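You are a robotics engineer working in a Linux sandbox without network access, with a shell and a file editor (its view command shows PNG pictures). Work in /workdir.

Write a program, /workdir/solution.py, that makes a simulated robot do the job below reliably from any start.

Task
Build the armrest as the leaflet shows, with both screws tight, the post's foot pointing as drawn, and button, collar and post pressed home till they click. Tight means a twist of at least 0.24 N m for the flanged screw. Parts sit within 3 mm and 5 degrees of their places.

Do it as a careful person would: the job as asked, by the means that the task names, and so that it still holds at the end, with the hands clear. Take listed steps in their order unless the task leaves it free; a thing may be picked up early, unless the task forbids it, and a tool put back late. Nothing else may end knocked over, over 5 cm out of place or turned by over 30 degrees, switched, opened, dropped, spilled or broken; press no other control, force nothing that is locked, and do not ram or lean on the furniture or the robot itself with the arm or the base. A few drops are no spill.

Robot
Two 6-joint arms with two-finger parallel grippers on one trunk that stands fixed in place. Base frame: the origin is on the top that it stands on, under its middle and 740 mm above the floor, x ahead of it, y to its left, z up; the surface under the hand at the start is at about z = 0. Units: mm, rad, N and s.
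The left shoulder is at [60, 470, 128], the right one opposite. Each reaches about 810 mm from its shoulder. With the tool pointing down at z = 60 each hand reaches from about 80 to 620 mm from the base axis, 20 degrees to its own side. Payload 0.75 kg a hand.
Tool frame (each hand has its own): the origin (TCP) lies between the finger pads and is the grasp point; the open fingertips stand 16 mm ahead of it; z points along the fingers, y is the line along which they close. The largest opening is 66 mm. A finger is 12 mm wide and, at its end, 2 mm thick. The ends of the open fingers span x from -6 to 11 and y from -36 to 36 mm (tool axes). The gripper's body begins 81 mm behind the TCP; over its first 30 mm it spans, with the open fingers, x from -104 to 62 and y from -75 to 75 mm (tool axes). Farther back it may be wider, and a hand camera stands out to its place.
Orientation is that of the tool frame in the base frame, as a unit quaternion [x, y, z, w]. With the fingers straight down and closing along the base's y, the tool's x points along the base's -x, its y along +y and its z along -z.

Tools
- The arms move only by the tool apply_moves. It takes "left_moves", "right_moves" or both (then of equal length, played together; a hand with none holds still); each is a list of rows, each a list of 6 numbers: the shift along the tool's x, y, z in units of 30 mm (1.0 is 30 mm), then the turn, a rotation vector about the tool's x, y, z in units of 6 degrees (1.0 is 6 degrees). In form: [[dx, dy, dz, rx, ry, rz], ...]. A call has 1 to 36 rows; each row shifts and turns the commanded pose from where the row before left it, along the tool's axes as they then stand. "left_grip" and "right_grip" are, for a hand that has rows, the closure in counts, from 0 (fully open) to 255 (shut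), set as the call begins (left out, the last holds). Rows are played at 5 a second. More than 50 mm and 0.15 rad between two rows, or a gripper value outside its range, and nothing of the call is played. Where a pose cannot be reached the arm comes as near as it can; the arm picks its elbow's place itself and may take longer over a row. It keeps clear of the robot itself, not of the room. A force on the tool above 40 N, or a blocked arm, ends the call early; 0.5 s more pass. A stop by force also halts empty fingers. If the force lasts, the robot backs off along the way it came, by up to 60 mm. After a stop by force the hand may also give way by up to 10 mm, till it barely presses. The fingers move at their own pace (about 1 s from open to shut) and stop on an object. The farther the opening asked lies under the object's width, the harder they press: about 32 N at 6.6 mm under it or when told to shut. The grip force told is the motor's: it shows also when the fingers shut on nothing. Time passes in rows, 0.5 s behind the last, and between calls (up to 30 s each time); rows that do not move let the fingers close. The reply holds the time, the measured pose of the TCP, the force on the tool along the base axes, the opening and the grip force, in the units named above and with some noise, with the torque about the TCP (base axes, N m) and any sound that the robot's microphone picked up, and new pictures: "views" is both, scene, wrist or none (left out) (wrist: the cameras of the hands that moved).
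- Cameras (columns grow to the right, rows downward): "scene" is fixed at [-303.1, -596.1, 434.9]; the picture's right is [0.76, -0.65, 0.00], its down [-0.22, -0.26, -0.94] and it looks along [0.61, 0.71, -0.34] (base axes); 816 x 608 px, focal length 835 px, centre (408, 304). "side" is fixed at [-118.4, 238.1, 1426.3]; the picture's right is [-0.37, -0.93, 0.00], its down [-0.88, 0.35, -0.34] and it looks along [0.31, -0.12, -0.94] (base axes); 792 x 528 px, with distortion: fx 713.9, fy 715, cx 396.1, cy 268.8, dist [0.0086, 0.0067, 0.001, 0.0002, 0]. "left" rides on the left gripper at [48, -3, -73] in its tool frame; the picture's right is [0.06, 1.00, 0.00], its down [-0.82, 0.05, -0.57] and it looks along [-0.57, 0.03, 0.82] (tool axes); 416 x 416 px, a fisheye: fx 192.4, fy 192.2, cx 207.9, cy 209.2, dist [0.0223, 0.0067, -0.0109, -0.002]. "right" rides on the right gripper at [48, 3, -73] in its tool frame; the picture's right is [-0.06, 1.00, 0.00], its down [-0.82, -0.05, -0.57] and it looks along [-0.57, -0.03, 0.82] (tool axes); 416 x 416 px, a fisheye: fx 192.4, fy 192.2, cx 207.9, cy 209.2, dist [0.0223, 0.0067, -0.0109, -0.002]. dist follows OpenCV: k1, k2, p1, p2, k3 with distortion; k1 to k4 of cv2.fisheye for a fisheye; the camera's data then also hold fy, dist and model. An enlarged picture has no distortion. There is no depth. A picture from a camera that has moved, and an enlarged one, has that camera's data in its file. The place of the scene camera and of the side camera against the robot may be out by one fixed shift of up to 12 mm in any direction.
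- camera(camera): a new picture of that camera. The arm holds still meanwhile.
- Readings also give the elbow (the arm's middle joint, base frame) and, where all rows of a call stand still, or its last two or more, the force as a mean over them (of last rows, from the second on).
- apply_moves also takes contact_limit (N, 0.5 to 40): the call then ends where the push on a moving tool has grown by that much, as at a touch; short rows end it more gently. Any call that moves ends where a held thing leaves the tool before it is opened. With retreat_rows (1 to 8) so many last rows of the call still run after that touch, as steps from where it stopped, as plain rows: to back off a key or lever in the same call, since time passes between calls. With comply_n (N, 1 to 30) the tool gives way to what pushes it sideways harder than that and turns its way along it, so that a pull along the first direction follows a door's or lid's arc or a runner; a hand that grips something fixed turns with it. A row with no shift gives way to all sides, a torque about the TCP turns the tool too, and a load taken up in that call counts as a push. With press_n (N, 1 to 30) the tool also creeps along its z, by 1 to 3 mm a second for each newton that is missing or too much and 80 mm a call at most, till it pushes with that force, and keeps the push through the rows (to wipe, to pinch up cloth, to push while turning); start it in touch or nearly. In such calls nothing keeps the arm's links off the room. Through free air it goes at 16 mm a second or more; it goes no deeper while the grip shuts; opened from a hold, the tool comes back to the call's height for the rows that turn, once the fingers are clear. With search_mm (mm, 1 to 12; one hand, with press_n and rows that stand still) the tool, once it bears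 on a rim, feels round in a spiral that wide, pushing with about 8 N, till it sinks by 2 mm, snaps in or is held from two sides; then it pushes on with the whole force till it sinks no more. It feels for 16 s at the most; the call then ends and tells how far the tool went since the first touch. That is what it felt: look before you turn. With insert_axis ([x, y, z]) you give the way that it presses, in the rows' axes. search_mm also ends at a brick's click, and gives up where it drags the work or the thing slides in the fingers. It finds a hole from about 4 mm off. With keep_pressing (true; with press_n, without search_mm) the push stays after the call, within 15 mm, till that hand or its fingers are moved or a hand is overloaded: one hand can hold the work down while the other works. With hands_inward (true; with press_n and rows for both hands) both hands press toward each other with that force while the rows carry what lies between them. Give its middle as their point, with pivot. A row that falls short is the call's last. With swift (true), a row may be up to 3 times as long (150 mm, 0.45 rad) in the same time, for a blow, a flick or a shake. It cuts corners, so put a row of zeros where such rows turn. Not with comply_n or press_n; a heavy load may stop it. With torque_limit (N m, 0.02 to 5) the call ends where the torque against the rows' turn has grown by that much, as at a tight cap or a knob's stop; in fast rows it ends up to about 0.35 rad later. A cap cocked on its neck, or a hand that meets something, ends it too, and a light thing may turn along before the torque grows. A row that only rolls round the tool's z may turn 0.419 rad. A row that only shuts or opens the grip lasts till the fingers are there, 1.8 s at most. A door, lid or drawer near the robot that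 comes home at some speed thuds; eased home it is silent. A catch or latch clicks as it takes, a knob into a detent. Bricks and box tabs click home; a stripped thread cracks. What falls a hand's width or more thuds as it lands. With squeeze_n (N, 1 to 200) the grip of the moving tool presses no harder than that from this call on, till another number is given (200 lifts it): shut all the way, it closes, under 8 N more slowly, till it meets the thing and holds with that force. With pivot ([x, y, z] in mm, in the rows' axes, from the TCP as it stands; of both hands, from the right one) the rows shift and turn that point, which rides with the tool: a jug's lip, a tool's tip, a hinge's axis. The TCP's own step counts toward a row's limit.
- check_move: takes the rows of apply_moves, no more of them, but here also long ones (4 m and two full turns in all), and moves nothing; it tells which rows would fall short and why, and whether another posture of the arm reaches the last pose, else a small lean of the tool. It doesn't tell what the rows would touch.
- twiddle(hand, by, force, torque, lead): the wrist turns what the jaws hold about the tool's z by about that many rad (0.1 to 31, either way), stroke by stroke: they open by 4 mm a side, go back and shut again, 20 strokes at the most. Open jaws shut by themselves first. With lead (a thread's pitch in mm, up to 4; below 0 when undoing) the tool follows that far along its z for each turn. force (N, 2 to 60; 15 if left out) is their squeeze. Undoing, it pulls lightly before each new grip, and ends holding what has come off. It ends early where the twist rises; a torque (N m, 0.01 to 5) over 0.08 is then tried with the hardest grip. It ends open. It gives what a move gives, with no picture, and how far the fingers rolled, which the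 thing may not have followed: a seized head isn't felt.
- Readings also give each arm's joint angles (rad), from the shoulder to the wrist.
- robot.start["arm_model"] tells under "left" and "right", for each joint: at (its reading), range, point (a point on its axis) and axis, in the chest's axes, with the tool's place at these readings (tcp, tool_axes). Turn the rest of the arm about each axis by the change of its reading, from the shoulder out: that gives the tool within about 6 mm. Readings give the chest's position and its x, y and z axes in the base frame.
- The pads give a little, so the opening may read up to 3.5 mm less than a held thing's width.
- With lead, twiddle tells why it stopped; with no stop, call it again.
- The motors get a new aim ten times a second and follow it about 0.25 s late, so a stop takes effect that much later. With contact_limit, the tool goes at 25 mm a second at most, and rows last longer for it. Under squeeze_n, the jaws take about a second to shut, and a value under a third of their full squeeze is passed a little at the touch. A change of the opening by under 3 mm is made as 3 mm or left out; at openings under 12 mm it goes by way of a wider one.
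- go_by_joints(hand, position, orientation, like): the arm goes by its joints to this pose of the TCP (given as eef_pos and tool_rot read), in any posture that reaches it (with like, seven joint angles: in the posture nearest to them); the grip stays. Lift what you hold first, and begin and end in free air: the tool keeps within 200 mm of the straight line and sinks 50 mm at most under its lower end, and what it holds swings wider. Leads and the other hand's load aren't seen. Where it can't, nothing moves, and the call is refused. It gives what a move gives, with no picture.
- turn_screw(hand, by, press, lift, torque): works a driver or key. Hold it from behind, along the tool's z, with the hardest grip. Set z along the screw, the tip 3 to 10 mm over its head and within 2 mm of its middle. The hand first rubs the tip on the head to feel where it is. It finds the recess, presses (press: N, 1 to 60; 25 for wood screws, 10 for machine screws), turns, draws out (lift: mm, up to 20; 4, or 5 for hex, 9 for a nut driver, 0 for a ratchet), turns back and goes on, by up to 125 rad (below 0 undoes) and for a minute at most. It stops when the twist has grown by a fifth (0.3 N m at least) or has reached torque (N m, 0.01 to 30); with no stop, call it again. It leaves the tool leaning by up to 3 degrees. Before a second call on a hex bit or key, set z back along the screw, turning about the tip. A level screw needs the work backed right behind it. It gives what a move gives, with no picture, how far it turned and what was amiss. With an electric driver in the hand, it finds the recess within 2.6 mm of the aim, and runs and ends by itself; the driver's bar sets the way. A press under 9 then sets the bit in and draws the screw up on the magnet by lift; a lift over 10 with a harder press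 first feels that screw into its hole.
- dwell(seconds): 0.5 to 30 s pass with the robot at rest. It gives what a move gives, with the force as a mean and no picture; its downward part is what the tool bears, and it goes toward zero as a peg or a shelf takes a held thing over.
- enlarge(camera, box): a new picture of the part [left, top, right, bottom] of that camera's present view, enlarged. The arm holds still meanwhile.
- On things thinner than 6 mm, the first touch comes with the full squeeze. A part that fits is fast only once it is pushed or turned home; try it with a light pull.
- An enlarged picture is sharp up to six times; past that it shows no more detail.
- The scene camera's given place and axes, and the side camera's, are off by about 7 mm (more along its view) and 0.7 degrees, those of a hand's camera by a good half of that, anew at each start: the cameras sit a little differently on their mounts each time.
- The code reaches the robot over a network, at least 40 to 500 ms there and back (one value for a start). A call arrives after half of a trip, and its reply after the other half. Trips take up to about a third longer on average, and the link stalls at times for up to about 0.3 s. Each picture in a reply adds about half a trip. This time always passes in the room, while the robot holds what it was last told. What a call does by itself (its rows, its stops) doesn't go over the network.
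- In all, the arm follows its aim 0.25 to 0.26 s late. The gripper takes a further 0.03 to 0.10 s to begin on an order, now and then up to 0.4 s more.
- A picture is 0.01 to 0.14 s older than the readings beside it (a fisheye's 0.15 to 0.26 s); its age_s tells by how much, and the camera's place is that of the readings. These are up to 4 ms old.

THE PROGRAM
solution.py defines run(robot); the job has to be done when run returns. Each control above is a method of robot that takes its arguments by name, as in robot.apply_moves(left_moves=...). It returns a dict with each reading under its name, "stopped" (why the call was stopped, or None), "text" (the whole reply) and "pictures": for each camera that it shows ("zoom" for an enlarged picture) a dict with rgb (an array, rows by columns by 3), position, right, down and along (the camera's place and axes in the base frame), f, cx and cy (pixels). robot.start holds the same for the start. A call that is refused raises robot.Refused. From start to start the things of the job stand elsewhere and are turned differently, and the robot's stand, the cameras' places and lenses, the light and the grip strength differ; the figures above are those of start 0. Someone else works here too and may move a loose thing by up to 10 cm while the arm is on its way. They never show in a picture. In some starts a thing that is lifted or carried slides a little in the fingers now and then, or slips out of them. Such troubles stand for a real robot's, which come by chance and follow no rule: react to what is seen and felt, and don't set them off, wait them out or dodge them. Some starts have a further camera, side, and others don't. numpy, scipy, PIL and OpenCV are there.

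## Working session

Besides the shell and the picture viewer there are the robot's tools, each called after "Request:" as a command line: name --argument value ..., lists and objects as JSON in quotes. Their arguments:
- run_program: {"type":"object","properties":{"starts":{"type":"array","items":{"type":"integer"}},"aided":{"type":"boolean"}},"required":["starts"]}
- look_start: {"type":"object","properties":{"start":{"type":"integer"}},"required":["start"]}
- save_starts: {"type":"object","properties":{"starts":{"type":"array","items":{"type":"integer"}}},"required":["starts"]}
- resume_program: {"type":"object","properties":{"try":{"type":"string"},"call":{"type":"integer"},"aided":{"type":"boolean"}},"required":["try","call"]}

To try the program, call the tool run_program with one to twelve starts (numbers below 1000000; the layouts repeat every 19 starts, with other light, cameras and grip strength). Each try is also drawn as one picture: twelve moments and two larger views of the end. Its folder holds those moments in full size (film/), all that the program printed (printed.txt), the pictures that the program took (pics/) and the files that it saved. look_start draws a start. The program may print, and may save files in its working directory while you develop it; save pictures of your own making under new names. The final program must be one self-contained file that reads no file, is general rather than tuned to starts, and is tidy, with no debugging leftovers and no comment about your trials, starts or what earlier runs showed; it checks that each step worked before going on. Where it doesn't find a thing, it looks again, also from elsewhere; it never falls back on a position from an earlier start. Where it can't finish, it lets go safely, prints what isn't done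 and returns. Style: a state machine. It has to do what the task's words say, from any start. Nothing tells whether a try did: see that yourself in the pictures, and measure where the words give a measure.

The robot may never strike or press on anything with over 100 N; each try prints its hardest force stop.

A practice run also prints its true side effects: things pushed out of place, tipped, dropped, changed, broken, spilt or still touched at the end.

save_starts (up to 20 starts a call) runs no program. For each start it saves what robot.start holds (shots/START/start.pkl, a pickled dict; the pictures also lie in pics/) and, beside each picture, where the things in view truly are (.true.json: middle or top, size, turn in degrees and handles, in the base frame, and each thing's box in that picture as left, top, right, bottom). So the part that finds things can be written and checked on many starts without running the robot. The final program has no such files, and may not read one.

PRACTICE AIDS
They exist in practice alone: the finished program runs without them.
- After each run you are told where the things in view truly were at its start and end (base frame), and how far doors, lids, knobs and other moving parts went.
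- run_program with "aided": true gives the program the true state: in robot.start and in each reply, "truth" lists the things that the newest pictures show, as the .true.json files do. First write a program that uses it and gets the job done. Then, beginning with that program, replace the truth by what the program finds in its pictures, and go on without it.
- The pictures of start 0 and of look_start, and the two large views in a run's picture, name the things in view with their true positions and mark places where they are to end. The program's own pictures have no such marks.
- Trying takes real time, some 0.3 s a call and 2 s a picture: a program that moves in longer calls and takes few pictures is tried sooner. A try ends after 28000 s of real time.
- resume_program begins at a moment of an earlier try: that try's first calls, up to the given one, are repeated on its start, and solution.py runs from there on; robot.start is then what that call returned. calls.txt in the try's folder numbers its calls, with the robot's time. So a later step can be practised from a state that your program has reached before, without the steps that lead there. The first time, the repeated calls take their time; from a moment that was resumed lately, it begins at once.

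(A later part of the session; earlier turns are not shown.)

```bash
cd /workdir && cat dev/m_skill.py
```

```text
from m_stock import *


# ---------------------------------------------------------------------------
# Handling: taking a part, turning it over if need be, putting it down
# ---------------------------------------------------------------------------
class Handler(Finder):
    SNUG = (4, 2.5)         # how far each finger opens where a part is let go

    def inspect(self, hand, thing):
        """Measures a loose thing from where the hand stands; tells whether it is still there."""
        kind = thing.kind
        self.look(hand, (thing.middle, kind.radius + 16))
        sights, fits = [self.sight(hand.views[-1], thing)], []
        aloft = np.all(np.abs(apply(inv(self.jig), thing.middle) - (0, 0, PAD_TOP + 100)) < (45, 125, 100))     # on the pad
        for start in [thing.T] if kind.flip is None else [thing.T, thing.T @ kind.flip]:
            lean = max(kind.lean, 4 * aloft)
            prior = spread((8, 8, 0.7 * lean), (lean, lean, 8), offset=start[:3, :3] @ kind.middle)
            fits.append(scored(sights, kind, self.match(hand, thing, start if aloft else kind.resting(start), prior)))
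        fit = max(fits, key=lambda fit: fit.score)
        self.note("inspect", hand, thing, fit)
        if fit.score > (0.55 if aloft else 1.1 if kind.levels else 0.75):
            thing.T = fit.T
            self.turned_round(hand, thing)
        else:
            thing.lose()
        return thing.T is not None

    def turned_round(self, hand, thing, least=-math.inf):
        """Whether a part's key shows better at its other end, and by the `least` evidence; if so, its pose is put right."""
        key, screens, evidence = thing.kind.key, self.screens(thing), []
        poses = [thing.T, thing.T @ pose(R=about(EZ, 180))]
        for T in poses if key else ():
            view = hand.picture(apply(T, key.rows[:, :3].mean(0)), 26)
            hand.views.remove(view)
            share = fit_shape([view], key, T, spread(1, 0.2), screens, (9, 5, 3)).share
            evidence.append((share - 0.4) * len(seen_edges(view, key, T, screens)[0]))
            self.note("key", hand, share, evidence[-1])
        if key and evidence[1] > max(evidence[0] + 8, least):
            thing.T = poses[1]
        return thing.T is poses[1]

    def measure_hold(self, hand):
        """Measures how the part sits in the fingers, from the present pictures; it may have slid or swung."""
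        T, thing = hand.T, hand.held
        place, pinch = T @ hand.hold, apply(T @ hand.hold, hand.source.grasp.point)
        lever = pinch - place[:3, 3]
        prior = spread((2, 0.8, 2), (2, 2 if thing.kind.ragged else 5, 2), T[:3, :3], lever) + hand.felt * spread((99, 99, 0.3), 99)
        if thing.kind.ragged:
            prior += spread((99, 99, 0.2), 99, frame(pinch - (T @ hand.mount)[:3, 3], T[:3, 1]), lever)
        fit = self.match(hand, thing, place, prior)
        starts = [shifted(place, -slide * EZ) for slide in (7, 14, 21) if fit.share < 0.75 and slide < thing.kind.radius / 3]
        starts += [pose(pinch, about(T[:3, 1], swing)) @ pose(-pinch) @ place for swing in (0, 20, -20) if fit.share < 0.6]
        for start in starts:
            other = self.match(hand, thing, start, spread((4, 0.8, 4), (3, 9, 3), T[:3, :3], lever))
            fit = other if other.share > fit.share + 0.12 and other.count > 0.8 * fit.count else fit
        self.note("hold", hand, thing, fit)
        if fit.share > 0.35:
            hand.hold = inv(T) @ fit.T
        return fit.share > 0.35

    def tool_for(self, hand, place):
        """The tool's pose that puts the held part at a place."""
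        return hand.held.kind.nearest(place, hand.T @ hand.hold) @ inv(hand.hold)

    # -- taking --------------------------------------------------------------
    def fetch(self, thing, offers):
        """Takes a thing with one of the grasps that `offers` lists, with their costs, for each hand."""
        for _ in range(7):
            if thing.T is None:
                self.search()
            if thing.T is None:
                hidden = thing.last is None or (self.post.T is not None and math.dist(thing.last, self.post.middle) < 110)
                if not (hidden and self.move_aside(self.post)):
                    raise Trouble(f"the {thing.kind.name} is nowhere to be seen")
                continue
            if any(self.burdens(other, thing) and self.move_aside(other, thing) for other in self.loose(but=thing)):
                continue
            take = self.best_take(thing, thing.T, offers)
            if take is None:
                self.rearrange(thing, offers)
            elif self.pick(thing, take):
                return take.hand
        raise Trouble(f"the {thing.kind.name} could not be taken")

    def loose(self, but):
        return [thing for thing in self.things if thing is not but and not thing.fixed and thing.T is not None]

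    def burdens(self, other, thing):
        """Whether lifting a thing would lift the other one too."""
        room, balls = Room([(other.kind.shape, other.T)]), thing.balls()
        lifted = min(room.clearance(balls + (0, 0, height, 0)) for height in range(6, 41, 3))
        return lifted < np.clip(room.clearance(balls), 0, 3) - 2.5

    def best_take(self, thing, place, offers, **options):
        takes = [Planner(self, hand, thing).cheapest(costs, thing.kind.alike(place), **options) for hand, costs in offers.items()]
        return min((take for take in takes if take), key=lambda take: take.cost, default=None)

    def pick(self, thing, stance):
        """Tells whether the thing is in the hand; if not, where it lies has been measured anew."""
        hand, grasp = stance.hand, stance.grasp
        self.note("pick", hand, thing.kind.name, grasp.width, angle(stance.T[:3, 2], -EZ), stance.cost, stance.opening)
        self.attempt = stance
        self.travel(hand, stance.backed, stance.opening)
        if not self.inspect(hand, thing):
            return False
        place = thing.kind.nearest(thing.T, stance.place)
        T = place @ grasp.tool
        if (max(apart(T, stance.T)) > 12 or hand.line(T) is None or hand.joints_for(shifted(T, 28 * EZ)) is None
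                or min(Planner(self, hand, thing).elbow_room(T, stance.opening, place, stance.berth)) < -1.2):
            return False
        hand.move(T @ pose(-16 * EZ))
        hand.settle(T @ pose(-16 * EZ), TIP, 1.8, 2, within=4)
        hand.move(T, 6)
        hand.settle(T, TIP, 1.0, 1.5, within=1.0)
        if grasp.ledge:
            hand.lower(apply(T, TIP)[2] - grasp.ledge - 1.5, TIP, 4)
        self.note("at grasp", hand, gap(hand.T @ pose(TIP), T @ pose(TIP))[:3], hand.force)
        hand.pause(opening=0, squeeze_n=200)
        hand.pause()
        self.note("closed", hand, hand.opening, hand.squeeze, grasp.width)
        if abs(hand.opening - grasp.width + 1.5) > 4:
            hand.pause(opening=stance.opening)
            hand.back_off(Stance.BACK)
            hand.mishaps[grasp] += 1
            thing.lose()
            return False
        stance.place, stance.T, hold = place, T, inv(hand.T) @ place
        if thing is self.driver and self.home is None:
            self.home = place
        hand.held, hand.hold, hand.source, hand.felt = thing, shifted(hold, -apply(hold, grasp.point)[1] * EY), stance, False
        hand.move(shifted(hand.T, 28 * EZ), 8)
        if not self.still_holds(hand):
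            raise Trouble(f"the {thing.kind.name} slipped out of the fingers")
        return True

    def still_holds(self, hand):
        """Whether the fingers still have their part; if not, it counts as lost."""
        if hand.held and hand.opening < 2:
            hand.held.T = self.where(hand.held)
            hand.held.lose()
            hand.held = None
        return hand.held is not None

    # -- putting down ----------------------------------------------------------
    def release(self, hand, opening):
        hand.held.T, hand.held = self.where(hand.held), None
        hand.pause(opening=opening)
        hand.back_off(Stance.BACK)

    def put(self, stance):
        """Sets the held thing down gently in this stance."""
        hand, thing = stance.hand, stance.hand.held
        self.travel(hand, stance.lifted)
        self.look(hand, (apply(self.where(thing), thing.kind.middle), thing.kind.radius + 14))
        self.measure_hold(hand)
        T = self.tool_for(hand, stance.place)
        fingers = placed_balls(T, hand_balls(stance.opening))
        T = shifted(T, max(0, 1 - (fingers[:, 2] - fingers[:, 3]).min()) * EZ)
        if max(apart(T, stance.T)) > 30 or hand.line(shifted(T, 8 * EZ)) is None or hand.joints_for(T) is None:
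            T = stance.T
        hand.move(hand.over(T, TIP, 9), 6)
        hand.lower(apply(T, TIP)[2], TIP, 5)
        self.note("put", hand, thing.kind.name, apply(hand.T, TIP) - apply(T, TIP), hand.force)
        self.release(hand, stance.opening)
        thing.lose()

    def let_go(self, hand):
        """The last resort: lowers the held thing where the hand is till it touches, and opens."""
        thing = hand.held
        for _ in range(30):
            if not hand.touching and apply(self.where(thing), thing.kind.points)[:, 2].min() > 1:
                hand.glide([hand.sunk(8, TIP)], 4, free=False)
        self.release(hand, hand.opening + 9)
        thing.lose()

    def free_spots(self, thing, crews, shun=None):
        """Roomy spots on the bench, the handiest first. A hand of each crew reaches them; none is near the thing to shun."""
        room = Planner(self, self.hands[0], thing).room
        grid = level_grid(np.arange(110, 560, 15), np.arange(-420, 421, 15), 0).reshape(-1, 3)
        free = room.distances(grid + 10 * EZ, slice(None)).min(0)
        worth = np.minimum(free, thing.kind.radius + 45) - 0.04 * np.linalg.norm(grid - thing.middle, axis=1)
        worth[free < 0.4 * thing.kind.radius + 22] = -np.inf
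        for crew in crews:
            worth -= np.min([hand.chain.strain(grid) for hand in crew], 0)
        if shun:
            worth[Room([(shun.kind.shape, shun.T)]).distances(grid, slice(None)).min(0) < thing.kind.radius + 85] = -np.inf
        for _ in range(14):
            if np.isfinite(worth.max()):
                spot = grid[worth.argmax()]
                worth[np.linalg.norm(grid - spot, axis=1) < 55] = -np.inf
                yield spot

    def placings(self, thing, spot):
        """The poses in which a thing can be let go on a spot, each with the pose that it then rests in."""
        kind, room = thing.kind, Planner(self, self.hands[0], thing).room
        for start in kind.rests + kind.topples:
            rest = max(kind.rests, key=lambda rest: np.sum(rest[:3, :3] * start[:3, :3]))
            for yaw in [0] if kind.round and abs(start[2, 2]) > 0.99 else range(0, 360, 30):
                spin = pose(spot, about(EZ, yaw))
                if room.clearance(Thing(kind, spin @ start).balls(), 20) > 12:
                    yield spin @ start, spin @ rest

    def plan_shift(self, thing, start, offers=None, shun=None, shifts=1):
        """Cost and stances of taking a thing from `start` to a free spot, or None.

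        With `offers`, one of those grasps is to suit the thing after so many shifts."""
        planners = [Planner(self, hand, thing) for hand in self.hands]
        takes = {planner: found for planner in planners if (found := planner.stances(thing.kind.alike(start)))}
        crews = [[planner.hand for planner in takes]]
        if offers and shifts == 1:
            crews.append([hand for hand in offers if offers[hand]])
        plans = []
        for count, spot in enumerate(self.free_spots(thing, crews, shun) if all(crews) else ()):
            for place, rest in self.placings(thing, spot):
                puts = [(planner.cheapest({grasp: take.cost for grasp, take in found.items()}, thing.kind.alike(place), plays=self.SNUG), found)
                        for planner, found in takes.items()]
                for put, found in puts:
                    if put and shifts > 1:
                        if self.plan_shift(thing, rest, offers, shun):
                            return put.cost, found[put.grasp], put
                    elif onward := put and (self.best_take(thing, rest, offers) if offers else put):
                        plans.append((put.cost + onward.cost + count / 2, found[put.grasp], put))
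            if count >= 3 and (plans or shifts > 1):
                break
        return min(plans, key=lambda plan: plan[0], default=None)

    def shift(self, thing, plan):
        """Carries out such a plan. Things that lay close may have been propped, so they are looked for anew."""
        _, take, put = plan
        if self.pick(thing, take):
            near = Room([(thing.kind.shape, take.place)])
            self.put(put)
            for other in self.loose(but=thing):
                if near.clearance(other.balls()) < 4:
                    other.lose()
            self.search()

    def move_aside(self, thing, shun=None):
        """Tells whether there was a way to take a thing elsewhere."""
        plan = None if thing.fixed or thing.T is None else self.plan_shift(thing, thing.T, shun=shun)
        if plan:
            self.shift(thing, plan)
        return plan is not None

    def hinders(self, other, thing):
        """Whether a thing could be taken somehow if the other were not there."""
        T, other.T = other.T, None
        free = self.best_take(thing, thing.T, {hand: dict.fromkeys(thing.kind.grasps, 0) for hand in self.hands})
        other.T = T
        return free is not None

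    def rearrange(self, thing, offers, shun=None):
        """Lays a thing so that it can be taken as needed, or clears away the part that is in the way."""
        plan = self.plan_shift(thing, thing.T, offers, shun) or self.plan_shift(thing, thing.T, offers, shun, 2)
        if plan:
            self.shift(thing, plan)
            return
        gaps = {other: Room([(other.kind.shape, other.T)]).clearance(thing.balls(), 90) for other in self.loose(but=thing)}
        near = (other for other in sorted(gaps, key=gaps.get) if gaps[other] < 4 or (gaps[other] < 80 and self.hinders(other, thing)))
        if not any(self.move_aside(other, thing) for other in near):
            thing.lose()
            raise Trouble(f"no hand can take the {thing.kind.name} as it lies")

    def homes(self):
        """Poses that count as the screwdriver's place, in groups, the nearest first."""
        for far in (0, 12, 25):
            yield [T for way in range(0, 360, 45 if far else 360) for T in DRIVER.alike(shifted(self.home, far * about(EZ, way) @ EX))]

    def put_back(self, hand):
        """Sets the held thing down: the screwdriver in its place, a part where it was taken or on a free spot."""
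        thing, stance = hand.held, hand.source
        if thing is self.driver:
            groups = self.homes()
        elif apply(stance.place, thing.kind.points)[:, 2].min() > 30:
            groups = ([T for place, _ in self.placings(thing, spot) for T in thing.kind.alike(place)] for spot in self.free_spots(thing, [[hand]]))
        else:
            groups = ()
        puts = (Planner(self, hand, thing).cheapest({stance.grasp: 0}, places, plays=self.SNUG) for places in groups)
        self.put(next((put for put in puts if put), stance))
```

```bash
cd /workdir && cat dev/m_job.py
```

```text
from m_screw import *


# ---------------------------------------------------------------------------
# The job as a state machine
# ---------------------------------------------------------------------------
class State(enum.Enum):
    SURVEY = "finding the parts"
    ARRANGE = "laying the parts within reach"
    PLATE = "laying the plate over the studs"
    SLEEVE = "setting the sleeve over the studs"
    INSERT = "setting the screws in"
    RUN_DOWN = "running the screws down"
    TIGHTEN = "tightening the screws"
    STOW = "putting the screwdriver back"
    SPRING = "setting the spring in"
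    BUTTON = "pressing the button home"
    COLLAR = "pressing the collar home"
    POST = "pressing the post home"
    CLEAR = "taking the hands clear"
    DONE = "done"


class Job(Screwer):
    TRIES = 12      # troubles in one state before the job is given up

    def __init__(self, robot):
        super().__init__(robot)
        self.state = State.SURVEY
        self.troubles = collections.Counter()

    def run(self):
        with contextlib.suppress(Overdue):
            while self.state is not State.DONE and self.troubles[self.state] < self.TRIES:
                self.step()
        if self.state is State.DONE:
            print("The armrest is built.")
            return
        self.deadline = self.clock + 300
        if self.jig is not None:
            with contextlib.suppress(Trouble, Overdue):
                self.recover()
                self.do_clear()
        states = list(State)
        print("Not done:", "; ".join(state.value for state in states[states.index(self.state):-1]))

    def step(self):
        try:
            self.attempt = None
            self.state = getattr(self, "do_" + self.state.name.lower())()
            self.note("state", None, self.state.name)
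        except Trouble as trouble:
            print(f"{self.state.value}: {trouble}")
            self.troubles[self.state] += 1
            if self.attempt:
                self.attempt.hand.mishaps[self.attempt.grasp] += 1.5
            self.recover()

    def recover(self):
        """Frees both hands and sets down what they still hold."""
        for hand in self.hands if self.jig is not None else ():
            for attempt in range(4):
                try:
                    self.free(hand, anywhere=attempt == 3)
                    break
                except Trouble as trouble:
                    print(f"freeing the {hand.side} hand: {trouble}")

    def free(self, hand, anywhere):
        hand.relax()
        if self.still_holds(hand) and hand.held.fixed:
            self.release(hand, hand.opening + 9)
        elif not hand.held and (hand.opening < 15 or hand.squeeze > 8):
            hand.pause(opening=max(15, hand.opening + 10))
        self.retreat(hand)
        if hand.held and anywhere:
            self.let_go(hand)
        elif hand.held:
            self.put_back(hand)

    # -- the states; each returns the next one ---------------------------------
    def do_survey(self):
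        pictures = self.robot.start["pictures"]
        if self.troubles[self.state]:
            for hand in self.hands:
                hand.move(hand.T @ pose((10, 0, -12), about(EZ, 12)))
            pictures = {name: self.call("camera", camera=name)["pictures"][name] for name in pictures}
        self.search(self.find_fixtures(pictures))
        return State.ARRANGE

    def do_arrange(self):
        if self.troubles[self.state] < 2:
            if self.missing():
                self.move_aside(self.post)
            self.pair_screws()
            for thing in list(self.seats)[2:]:
                self.keep_in_reach(thing)
        return State.PLATE

    def pair_screws(self):
        """The screws are alike, so each is meant for the stud on its own side."""
        right, left = self.screws
        if not any(screw.T is None or self.near_seat(screw) for screw in self.screws) and right.middle[1] > left.middle[1]:
            right.T, left.T = left.T, right.T

    def do_plate(self):
        self.find_studs()
        self.mount(self.plate)
        return State.SLEEVE

    def do_sleeve(self):
        self.find_studs()
        self.mount(self.sleeve)
        return State.INSERT

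    def do_insert(self):
        self.pair_screws()
        for screw in self.screws:
            self.mount(screw)
        return State.RUN_DOWN

    def do_run_down(self):
        if not all(screw.fixed for screw in self.screws):
            return State.INSERT
        for screw in self.screws:
            if screw.T[2, 3] > self.SEATED + 1.5:
                self.run_down(screw)
        if self.troubles[self.state] < 4 and any(screw.T[2, 3] > self.SEATED + 2.5 for screw in self.screws):
            raise Trouble("a screw is not down yet")
        return State.TIGHTEN

    def do_tighten(self):
        hand = self.fetch(self.driver, {self.hands[1]: dict.fromkeys(DRIVING, 0)})
        for screw in self.screws:
            if screw not in self.tight:
                self.tighten(hand, screw)
        return State.STOW

    def do_stow(self):
        hand = self.hands[1]
        if hand.held:
            self.put_back(hand)
        self.search()
        if self.driver.T is not None and self.stowed():
            return State.SPRING
        self.troubles[State.STOW] += 1
        self.fetch(self.driver, {hand: dict.fromkeys(DRIVER.grasps, 0)})
        return State.STOW

    def stowed(self):
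        return np.linalg.norm(self.driver.middle - apply(self.home, DRIVER.middle)) < 35 and angle(self.driver.T[:3, 2], self.home[:3, 2]) < 18

    def do_spring(self):
        self.mount(self.spring)
        return State.BUTTON

    def do_button(self):
        self.mount(self.button)
        return State.COLLAR

    def do_collar(self):
        self.mount(self.collar)
        self.collar.T = COLLAR.nearest(self.collar.T, self.sleeve.T)
        return State.POST

    def do_post(self):
        self.mount(self.post)
        return State.CLEAR

    def do_clear(self):
        for hand in self.hands:
            self.park(hand)
        return State.DONE


def run(robot):
    Job(robot).run()
```

```bash
cd /workdir && cat dev/m_stock.py dev/m_move.py dev/m_parts.py
```

```text
from m_move import *


# ---------------------------------------------------------------------------
# Taking stock: finding the jig, the leaflet and every loose thing
# ---------------------------------------------------------------------------
class Finder(Mover):
    # Rounds of points to look at from afar, in the jig's frame, each with the hand's turn.
    OUTLOOKS = ([(-170, -130, 15), (130, -140, 70), (-170, 130, 15), (130, 140, 70)],
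                [(0, -330, 40), (150, -20, 40), (-200, -260, -30), (-190, 0, 60), (0, 330, 40)])

    def find_fixtures(self, pictures):
        """Lays the jig's frame by the given pictures, then ties both hands to it. Returns their wide views."""
        fits = {name: find_jig(View(picture), self.jig_shape) for name, picture in pictures.items()}
        most = max(fit.count for fit in fits.values())
        fits = {name: fit for name, fit in fits.items() if fit.share > 0.5 and fit.count > 0.3 * most}
        if self.jig is None:
            if not fits:
                raise Trouble("the pad is not to be seen")
            yaw = np.average([heading(fit.T[:3, 0]) for fit in fits.values()], weights=[1 if name in self.lens else 20 for name in fits])
            self.jig = pose(np.mean([fit.p for fit in fits.values()], 0) * (1, 1, 0), about(EZ, yaw))
            self.pad.T = self.jig.copy()
        views = [self.tie(hand) for hand in sorted(self.hands, key=lambda hand: apart(hand.T, self.jig)[0])]
        self.find_leaflet(views)
        return views

    def tie(self, hand):
        """Ties a hand to the jig, from where it stands or else from over the jig. Returns its wide view."""
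        side = np.sign(hand.chain.shoulder[1])
        for attempt in range(4):
            if attempt or math.dist(hand.T[:2, 3], self.jig[:2, 3]) > 240:
                over = pose(apply(self.jig, (-50, side * (130 - 20 * attempt), 235)), about(EZ, -12 * side * attempt) @ DOWN)
                self.travel(hand, hand.joints_for(over, Planner.POSTURE))
            hand.pause(opening=Hand.OPEN)
            if (hand.calibrate_mount() or attempt > 1) and self.look(hand, (apply(self.jig, (-20, 0, 10)), 170)):
                return hand.views[0]
        raise Trouble(f"the {hand.side} hand does not see the jig")

    def find_leaflet(self, views):
        """The leaflet's stand is the one tall thing near the work."""
        self.leaflet.T = None
        sights = [self.sight(view) for view in views]
        places = level_grid(self.jig[0, 3] + np.arange(90, 280, 5), np.arange(-520, 100, 5), 0).reshape(-1, 3)
        for T in propose(sights, LEAFLET, LEAFLET.rests[0], places, range(-20, 21, 2))[:1]:
            fit = fit_shape(views, LEAFLET.shape, T, spread((8, 8, 0.5), (0.3, 0.3, 3)), self.screens(), (8, 5, 3))
            self.note("leaflet", None, fit.p, fit.share, likeness(sights, LEAFLET.marks, fit.T[:3, :3], fit.p[None])[0])
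            if likeness(sights, LEAFLET.marks, fit.T[:3, :3], fit.p[None])[0] > 0.5:
                self.leaflet.T = fit.T
                return
        raise Trouble("the leaflet is not to be seen")

    def missing(self):
        return [thing for thing in self.things if thing.T is None]

    def search(self, views=()):
        """Looks for all missing things: first where they last were, then all over the bench."""
        views, tried = list(views), []
        rounds = [[(thing.last * (1, 1, 0), turn) for thing in self.missing() if thing.last is not None for turn in (10, 80)]]
        rounds += [[(apply(self.jig, (x, y, 0)), turn) for x, y, turn in outlooks] for outlooks in self.OUTLOOKS]
        for outlooks in rounds:
            if outlooks and self.missing():
                for point, turn in outlooks:
                    hand = self.glance(point, 290, turn)
                    views += hand.views[:1] if hand else []
                for thing in self.missing():
                    if thing.kind.levels and views:
                        self.spot_large(thing, views)
                self.spot_small(views, tried)

    def spot_large(self, thing, views):
        sights, best = [self.sight(view) for view in views], Fit(np.eye(4))
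        for k, level in enumerate(thing.kind.levels):
            if best.score < (1.6 if k == 1 else 1.3):
                places = level_grid(np.arange(90, 720, 6), np.arange(-500, 560, 6), level).reshape(-1, 3)
                fits = recognise(sights, thing.kind, places, self.screens())
                fits = [fit for fit in fits if apply(inv(self.jig) @ fit.T, thing.kind.middle)[1] < 490]
                best = max(fits + [best], key=lambda fit: fit.score)
        if thing.kind.flip is not None and best.score > 0:
            start = thing.kind.resting(best.T @ thing.kind.flip)
            other = best_fit(views, thing.kind.shape, start, spread((6, 6, 1.5), (1.5, 1.5, 5), offset=best.T[:3, 3] / 2 - start[:3, 3] / 2), self.screens())
            best = max(best, scored(sights, thing.kind, other), key=lambda fit: fit.score)
        self.note("large", None, thing, best)
        if best.score > 1.1:
            thing.T = thing.kind.resting(best.T)

    def spot_small(self, views, tried):
        """Goes to the patches that most views agree on and sees what they are."""
        for _ in range(9):
            if all(thing.kind.levels for thing in self.missing()):
                return
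            patches = [(*middle, min(1, area / 120), k) for k, view in enumerate(views)
                       for middle, area in self.sight(view).patches()
                       if area < 6000 and all(np.linalg.norm(middle - spot) > 24 for spot in tried)]
            if not patches:
                return
            points, weights, owners = np.split(np.array(patches), (3, 4), 1)
            near = (np.linalg.norm(points[:, None] - points, axis=2) < 20) * weights.T
            support = sum((near * (owners.T == k)).max(1) for k in range(len(views)))
            if support.max() < 0.6:
                return
            tried.append(np.average(points, 0, near[support.argmax()]))
            self.examine(tried[-1], views, min(support.max(), 4))

    def examine(self, spot, views, support):
        """Tells from close by, and if need be from several sides, which small part lies at a spot, and how."""
        loose = [thing for thing in self.things if not thing.fixed and not thing.kind.levels]
        places = footings(self.jig_shape, self.jig, spot, 34, 2)
        for thing in (self.plate, self.sleeve):
            if thing.fixed:
                tops = footings(thing.kind.shape, thing.T, spot, 34, 2)
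                places = np.r_[places, tops[tops[:, 2] > 0]]
        sights, options, ranked = [], [], []
        for turn in (70, -10, 130):
            hand = self.glance(spot, 190, turn, 28)
            if hand is None:
                continue
            views.append(hand.views[0])
            sights.append(self.sight(hand.views[-1]))
            for kind in dict.fromkeys(thing.kind for thing in loose):
                fits = recognise(sights[-1:], kind, places, self.screens(), range(0, 360, 15))
                options += [(kind, rest, fit.T) for rest, fit in enumerate(fits) if fit.score > 0.45]
            ranked = sorted(((self.weigh(sights, kind, T) + 0.15 * (rest == 0), kind.name, rest, k)
                             for k, (kind, rest, T) in enumerate(options)), reverse=True)
            self.note("examine", hand, spot, support, [(name, rest, round(score, 2)) for score, name, rest, _ in ranked[:4]], [(options[k][0], options[k][2]) for *_, k in ranked[:1]])
            if not ranked or ranked[0][0] < 0.6:
                return
            rival = next((option[0] for option in ranked if option[1:3] != ranked[0][1:3]), 0)
            if ranked[0][0] > 1.9 - 0.5 * len(sights) and ranked[0][0] - rival > 0.35 / len(sights) ** 2:
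                break
        if ranked and ranked[0][0] + 0.15 * support > 1.3:
            kind, _, T = options[ranked[0][3]]
            thing = min((thing for thing in loose if thing.kind is kind),
                        key=lambda thing: -1 if thing.T is None else np.linalg.norm(thing.middle - spot))
            if thing.T is None or ranked[0][0] > 1.6:
                thing.T = T

    def weigh(self, sights, kind, T):
        """The mean score of a pose over pictures that may each be a little off."""
        prior = spread((2.5, 2.5, 1), (kind.lean, kind.lean, 4))
        fits = [fit_shape([sight.view], kind.shape, T, prior, self.screens(), (9, 6, 4, 2.5)) for sight in sights]
        return np.mean([scored([sight], kind, fit).score for sight, fit in zip(sights, fits)])

    def find_studs(self):
        """Measures just where the pad's studs stand, if need be from a second side."""
        for turn in (20, 70):
            hand = self.glance(apply(self.pad.T, (0, 0, STUD_TOP)), 210, turn)
            if hand:
                for y in (STUD, -STUD):
                    hand.picture(apply(self.pad.T, (0, y, 45)), 18)
                if self.refit(hand, self.pad, 2.5):
                    return
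from m_find import *


# ---------------------------------------------------------------------------
# Going places and looking
# ---------------------------------------------------------------------------
class Mover(Cell):
    PARKED = {"left": pose((340, 380, 250), about(EZ, -20) @ DOWN), "right": pose((300, -430, 250), about(EZ, 20) @ DOWN)}

    def park(self, hand):
        if apart(hand.T, self.PARKED[hand.side])[0] > 40:
            self.drive(hand, hand.joints_for(self.PARKED[hand.side], Planner.POSTURE))

    def drive(self, hand, goal, opening=None):
        path = Planner(self, hand).route(goal, max(hand.opening, opening or 0))
        if path is None:
            raise Trouble(f"no free way for the {hand.side} hand")
        hand.take_aim()
        hand.glide(path, 28 if hand.held else 42, opening=opening)

    def travel(self, hand, goal, opening=None):
        self.park(self.other(hand))
        self.drive(hand, goal, opening)

    def retreat(self, hand):
        """Lifts the hand, and what it holds, out of whatever it stands in."""
        planner = Planner(self, hand)
        for _ in range(7):
            if planner.margin(hand.q, hand.balls(hand.opening), planner.room) > 9:
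                return
            path = None
            if hand.q[4] > 0.25:
                path = None if hand.held else hand.line(hand.T @ pose(-25 * EZ))
                path = path or hand.line(shifted(hand.T, 25 * EZ))
            hand.glide(path or [hand.sunk(-25, TIP)], 7, free=False)

    def look(self, hand, *spots):
        """A wide picture and close ones of (point, radius); the jig in them corrects the hand."""
        hand.pause()
        feet = [(*arm.chain.shoulder[:2], z, radius) for arm in self.hands for z, radius in ((10, 115), (100, 75))]
        hand.picture().mask_balls(np.r_[limb_balls(self.other(hand)), feet])
        for point, radius in spots:
            hand.picture(point, radius)
        return self.sight_jig(hand)

    def glance(self, point, far, turn, slant=14, hands=None):
        """Looks at a point with the nearest hand that can; tells which one did."""
        for hand in hands or sorted(self.hands, key=lambda hand: np.linalg.norm(point - hand.chain.shoulder)):
            q = Planner(self, hand).vantage(point, far, turn if hand.side == "right" else -turn, slant)
            if q is not None:
                self.travel(hand, q, Hand.OPEN)
                self.look(hand, (point, 45) if far < 220 else (apply(self.jig, (-20, 0, 10)), 170))
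                return hand
        return None

    def sight(self, view, skip=None):
        """The picture sorted by colour, with all known things in it accounted for."""
        sight = Sight(view)
        sight.explain(self.jig_shape, self.jig, self.jig_spots)
        for thing in self.things:
            if thing.T is not None and thing is not skip:
                sight.explain(thing.kind.shape, self.where(thing))
        sight.sort((50, -500), self.jig[:2, 3] + (140 if self.leaflet.T is None else 330, 560))
        return sight

    def match(self, hand, thing, centre, prior):
        """Fits a thing to the hand's closest pictures."""
        views = sorted(hand.views, key=lambda view: view.f)[-1 - (thing.kind.radius > 40):]
        return best_fit(views, thing.kind.in_hand if thing is hand.held else thing.kind.shape, centre, prior, self.screens(thing))

    def refit(self, hand, thing, slack=1.5):
        """Measures a part of the armrest in the hand's present pictures, if they show enough of it."""
        fit = self.match(hand, thing, thing.T, spread((slack, slack, 0.1), (0.05, 0.05, slack / 3)))
        self.note("refit", hand, thing, fit)
        if fit.share > 0.5 and fit.count > 40:
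            thing.T = fit.T
        return thing.T is fit.T
from m_shapes import *


# ---------------------------------------------------------------------------
# The parts: how each can be held, and how it can rest on the bench
# ---------------------------------------------------------------------------
class Grasp:
    """The tool's pose in a part's frame, with the width that the fingers close on.

    The fingertips stand `aside` of the point. With a `ledge`, they sink by that much more, till they rest on the part."""

    def __init__(self, point, axes, width, bite, cost, aside=0.0, ledge=0.0):
        self.point, self.width, self.cost, self.ledge = vec(*point), width, cost, ledge
        self.tool = pose(self.point - axes @ (TIP - (aside, 0, bite)), axes)

    def least_cost(self, place):
        """What speaks against this grasp of a part in this place: chiefly how far the tool leans."""
        return self.cost + (math.degrees(math.acos(np.clip(-place[2, :3] @ self.tool[:3, 2], -1, 1))) / 25) ** 2


def pinches(point, width, bite, tilts, across=(EY, -EY), toward=-EZ, cost=0.0, asides=(0,)):
    """Grasps whose fingertips pass a point by `bite`, coming along `toward` or tilted from it."""
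    return [Grasp(point, frame(about(y, tilt) @ toward, y), width, bite, cost, aside)
            for y in across for tilt in tilts for aside in asides]


class Kind:
    """What is known of a sort of thing.

    `marks` are points inside it, by the colour that it has there. `rests` are the ways in which it lies still,
    the usual one first, and `topples` those from which it falls into one of them. A large thing is looked
    for at the heights `levels`, and may lean by about `lean` degrees. `pushes` hold the fingertips just over
    its top, and `in_hand` is its shape with the edges stressed that matter while it is held. A `ragged`
    outline does not tell how far off the thing is. `gleams` are points of bright steel on its top, and a
    `key` is the small shape by which alone its ends differ; turned by `flip` it looks much the same from afar.
    It has its `weight` in newtons, and the shoulder lifts it up to the load `reach`."""

    def __init__(self, name, shape, marks=None, grasps=(), rests=(), turns=1, reversible=False, topples=(), levels=(),
                 lean=1.5, pushes=(), in_hand=None, ragged=False, gleams=None, key=None, flip=None, weight=0.0, reach=0.93):
        self.name, self.shape, self.marks, self.grasps, self.round = name, shape, marks, grasps, turns > 2
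        self.levels, self.lean, self.pushes, self.in_hand = levels, lean, pushes, in_hand or shape
        self.ragged, self.gleams, self.key, self.flip, self.weight, self.reach = ragged, gleams, key, flip, weight, reach
        rims = [(x + r * c, y + r * s, z) for x, y, z0, z1, r0, r1, _ in shape.limbs
                for z, r in np.linspace((z0, r0), (z1, r1), 2 + int((z1 - z0) / 9)) for c, s in ((1, 0), (0, 1), (-1, 0), (0, -1))]
        points = np.r_[shape.rows[:, :3], np.reshape(rims, (-1, 3)), np.zeros((int(not len(shape.rows)), 3))]
        self.points = points[::len(points) // 120 + 1]
        self.middle = (points.min(0) + points.max(0)) / 2
        self.radius = np.linalg.norm(points - self.middle, axis=1).max()
        self.twins = [pose(R=about(EZ, 360 * k / turns)) for k in range(turns)]
        if reversible:
            self.twins += [pose(2 * self.middle[2] * EZ, about(EX, 180)) @ twin for twin in self.twins]
        self.rests, self.topples = ([pose(vec(*-(R @ self.middle)[:2], -(points @ R[2]).min()), R) for R in turned]
                                    for turned in (rests, topples))

    def alike(self, T):
        """All poses that look the same as this one."""
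        return [T @ twin for twin in self.twins]

    def nearest(self, T, wanted):
        """The pose that looks the same as T and is turned least from the wanted one."""
        best = max(self.alike(T), key=lambda option: np.sum(option[:3, :3] * wanted[:3, :3]))
        if self.round:
            best[:3, :3] = turn_onto(wanted[:3, 2], best[:3, 2]) @ wanted[:3, :3]
        return best

    def resting(self, T):
        """The pose near T in which the thing lies flat on a known level, or T if it seems propped."""
        ups = [(rest @ twin)[2, :3] for rest in self.rests for twin in self.twins]
        if self.round:
            ups = [about(EZ, heading(T[2]) - heading(up)) @ up for up in ups]
        up = T[:3, :3] @ max(ups, key=lambda up: up @ T[2, :3])
        middle = apply(T, self.middle)
        flat = pose(middle, turn_onto(up, EZ)) @ pose(-middle) @ T
        drop = min((level - apply(flat, self.points)[:, 2].min() for level in LEVELS), key=abs)
        return shifted(flat, drop * EZ) if abs(drop) < 5 and angle(up, EZ) < (12 if self.radius < 20 else 5.5) else T


class Thing:
    def __init__(self, kind, T=None, fixed=False):
        self.kind, self.T = kind, T
        self.fixed = fixed          # whether it is furniture, or part of the armrest by now
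        self.last = None            # where it was before it got lost

    @property
    def middle(self):
        return apply(self.T, self.kind.middle)

    def balls(self):
        return np.c_[apply(self.T, self.kind.points), np.zeros(len(self.kind.points))]

    def lose(self):
        if self.T is not None:
            self.last, self.T = self.middle, None


def tipped(*degrees, axis=EX):
    return [about(axis, d) for d in degrees]


def lattice(xs, ys, zs):
    return np.stack(np.meshgrid(xs, ys, zs, indexing="ij"), -1).reshape(-1, 3).astype(float)


def hoop(radius, zs, count=6):
    return np.array([about(EZ, 360 * k / count) @ (radius, 0, z) for k in range(count) for z in zs])


STEEP = (0, 10, -10, 20, -20, 30, -30, 40, -40, 48, -48, 60, -60)
ALL_ROUND = STEEP + (75, -75, 90, -90, 105, -105, 120, -120, 135, -135, 150, -150, 180)

PLATE = Kind(
    "plate", strap_shape(2.0, 4, 102, 24), {"pale": lattice((-98, -69, -41, -14, 14, 41, 69, 98), (-18, 18), 2)},
    pinches((0, 0, 2), 48, 4.5, STEEP[:7], (EY,)) + pinches((0, 0, 2), 48, 3, STEEP[:7], (EY,), cost=2)
    + pinches((0, 0, 2), 48, 0.6, (0,), (EY,), cost=4),
    tipped(0), 2, reversible=True, levels=(22, 0, 12, PAD_TOP, STUD_TOP))
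SLEEVE = Kind(
    "sleeve", sleeve_shape(),
    {"dark": np.r_[lattice((-94, -70, -40, 40, 70, 94), (-15, 15), 5), lattice((-19, 19), (-9, 9), (50, 92))]},
    pinches((0, 0, 70), 31.2, 4, STEEP) + pinches((0, 0, 70), 51.2, 4, STEEP[5:], (EX, -EX), cost=3),
    tipped(0, 96, -96), levels=(0, 12, 22, 42, STUD_TOP), key=boss_shape())
SCREW = Kind(
    "screw", screw_shape(), {"grey": np.r_[hoop(8, [12.5]), lattice(0, 0, (2, 7, 15))]},
    pinches((0, 0, 12.6), 20, 3.6, STEEP, (EY,)) + pinches((0, 0, 5), 5.7, 2.5, (130, -135, 150, -150, 165, -165, 180), (EY,))
    + pinches((0, 0, 12.6), 20, 3.2, STEEP[:5], (EY,), cost=4, asides=(3, -3)) + [Grasp((0, 0, 14.5), DOWN, 10.8, 0, 25, ledge=1.5)],
    tipped(0, 58, 180), 24, topples=tipped(85), gleams=hoop(8.5, [13], 20))
SPRING = Kind(
    "spring", spring_shape(), {"coiled": hoop(3.8, (2, 9, 17, 24), 4)},
    pinches((0, 0, 18), 11, 2.5, ALL_ROUND[:17], (EY,)) + pinches((0, 0, 18), 11, 0.5, STEEP[7:], (EY,), cost=1)
    + pinches((0, 0, 20), 11, 2.5, STEEP[:3], (EY,), cost=4, asides=(2.5, -2.5)),
    tipped(0, 90), 24, reversible=True, ragged=True, gleams=np.r_[hoop(5.2, [25.5], 20), hoop(4.2, [25.5], 20)])
BUTTON = Kind(
    "button", button_shape(), {"orange": hoop(11, (3, 19))},
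    pinches((0, 0, 12), 27, 4, ALL_ROUND, (EY,)), tipped(0, 180, 90), 24, pushes=pinches((0, 0, 26), 6, 0, STEEP[:7], (EY,)))
COLLAR = Kind(
    "collar", collar_shape(), {"grey": np.r_[lattice((-26, 26), (-15, 0, 15), (3, 15)), lattice((-9, 9), (-16, 16), (3, 15))]},
    pinches((0, 0, 9), 38.4, 4, ALL_ROUND, (EY,)) + pinches((0, 0, 9), 58.4, 4, ALL_ROUND, (EX,), cost=2)
    + pinches((0, 0, 15), 38.4, 2, STEEP[:9], (EY,), cost=6) + pinches((0, 0, 15), 58.4, 2, STEEP[:9], (EX,), cost=8),
    tipped(0, 180, 90) + tipped(90, axis=EY), 2, lean=3, pushes=pinches((0, 0, 21), 30, 0, STEEP[:7], (EY,)))
POST = Kind(
    "post", post_shape(), {"black": np.r_[lattice((-10, 10), 0, np.linspace(10, 144, 7)), lattice((-12, 12), (25, 50, 76), 152.5)]},
    [grasp for height, tilts, cost in ((122, (-17, -8, -28), 0), (111, (-17, -28), 1.5), (95, (0, 17, -17), 1),
                                       (70, (0, 17, -17), 3), (45, (0, 17, -17, 30, -30), 6))
     for s in (1, -1) for grasp in pinches((0, 0, height), 20, 8, tilts, (s * EY,), -s * EX, cost)],
    tipped(88.5, -88.5, axis=EY) + tipped(95, 180), levels=(0, 14, 40), lean=6, weight=4.0, reach=1.025,
    pushes=pinches((0, 0, 159), 24, 0, STEEP[:9], (EX, -EX)))
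DRIVING = [grasp for height, bite, cost in ((170, 9, 0), (170, 5, 1), (155, 7, 1.5))
           for grasp in pinches((0, 0, height), 33.2, bite, (-20,), (EY,), -EX, cost)]
DRIVER = Kind(
    "screwdriver", driver_shape(),
    {"yellow": lattice(0, (-7, 7), (108, 116, 190, 196)), "black": lattice(0, (-9, 9), (135, 155, 175)), "grey": lattice(0, 0, (30, 60, 85))},
    DRIVING + [grasp for height, width in ((188, 34), (160, 33), (135, 29), (110, 27))
               for grasp in pinches((0, 0, height), width, 5, (0, 30, -30), (EY,), -EX, 2)],
    tipped(-88.5, axis=EY), 24, levels=(0, 14, 40), in_hand=driver_shape(0.3, 0.6, 1, 4), flip=pose(304 * EZ, about(EX, 180)))
LEAFLET = Kind(
    "leaflet", leaflet_shape(),
    {"white": np.r_[lattice(2, np.linspace(-203, 203, 9), 5), lattice(20, (-203, 203), 40)],
     "bench": np.r_[lattice(-9, np.linspace(-203, 203, 9), 0), lattice((0, 15), (-222, 222), 0)]}, rests=tipped(0))
PAD = Kind("pad", studs_shape())
STAND = Kind("stand", stand_shape())
```

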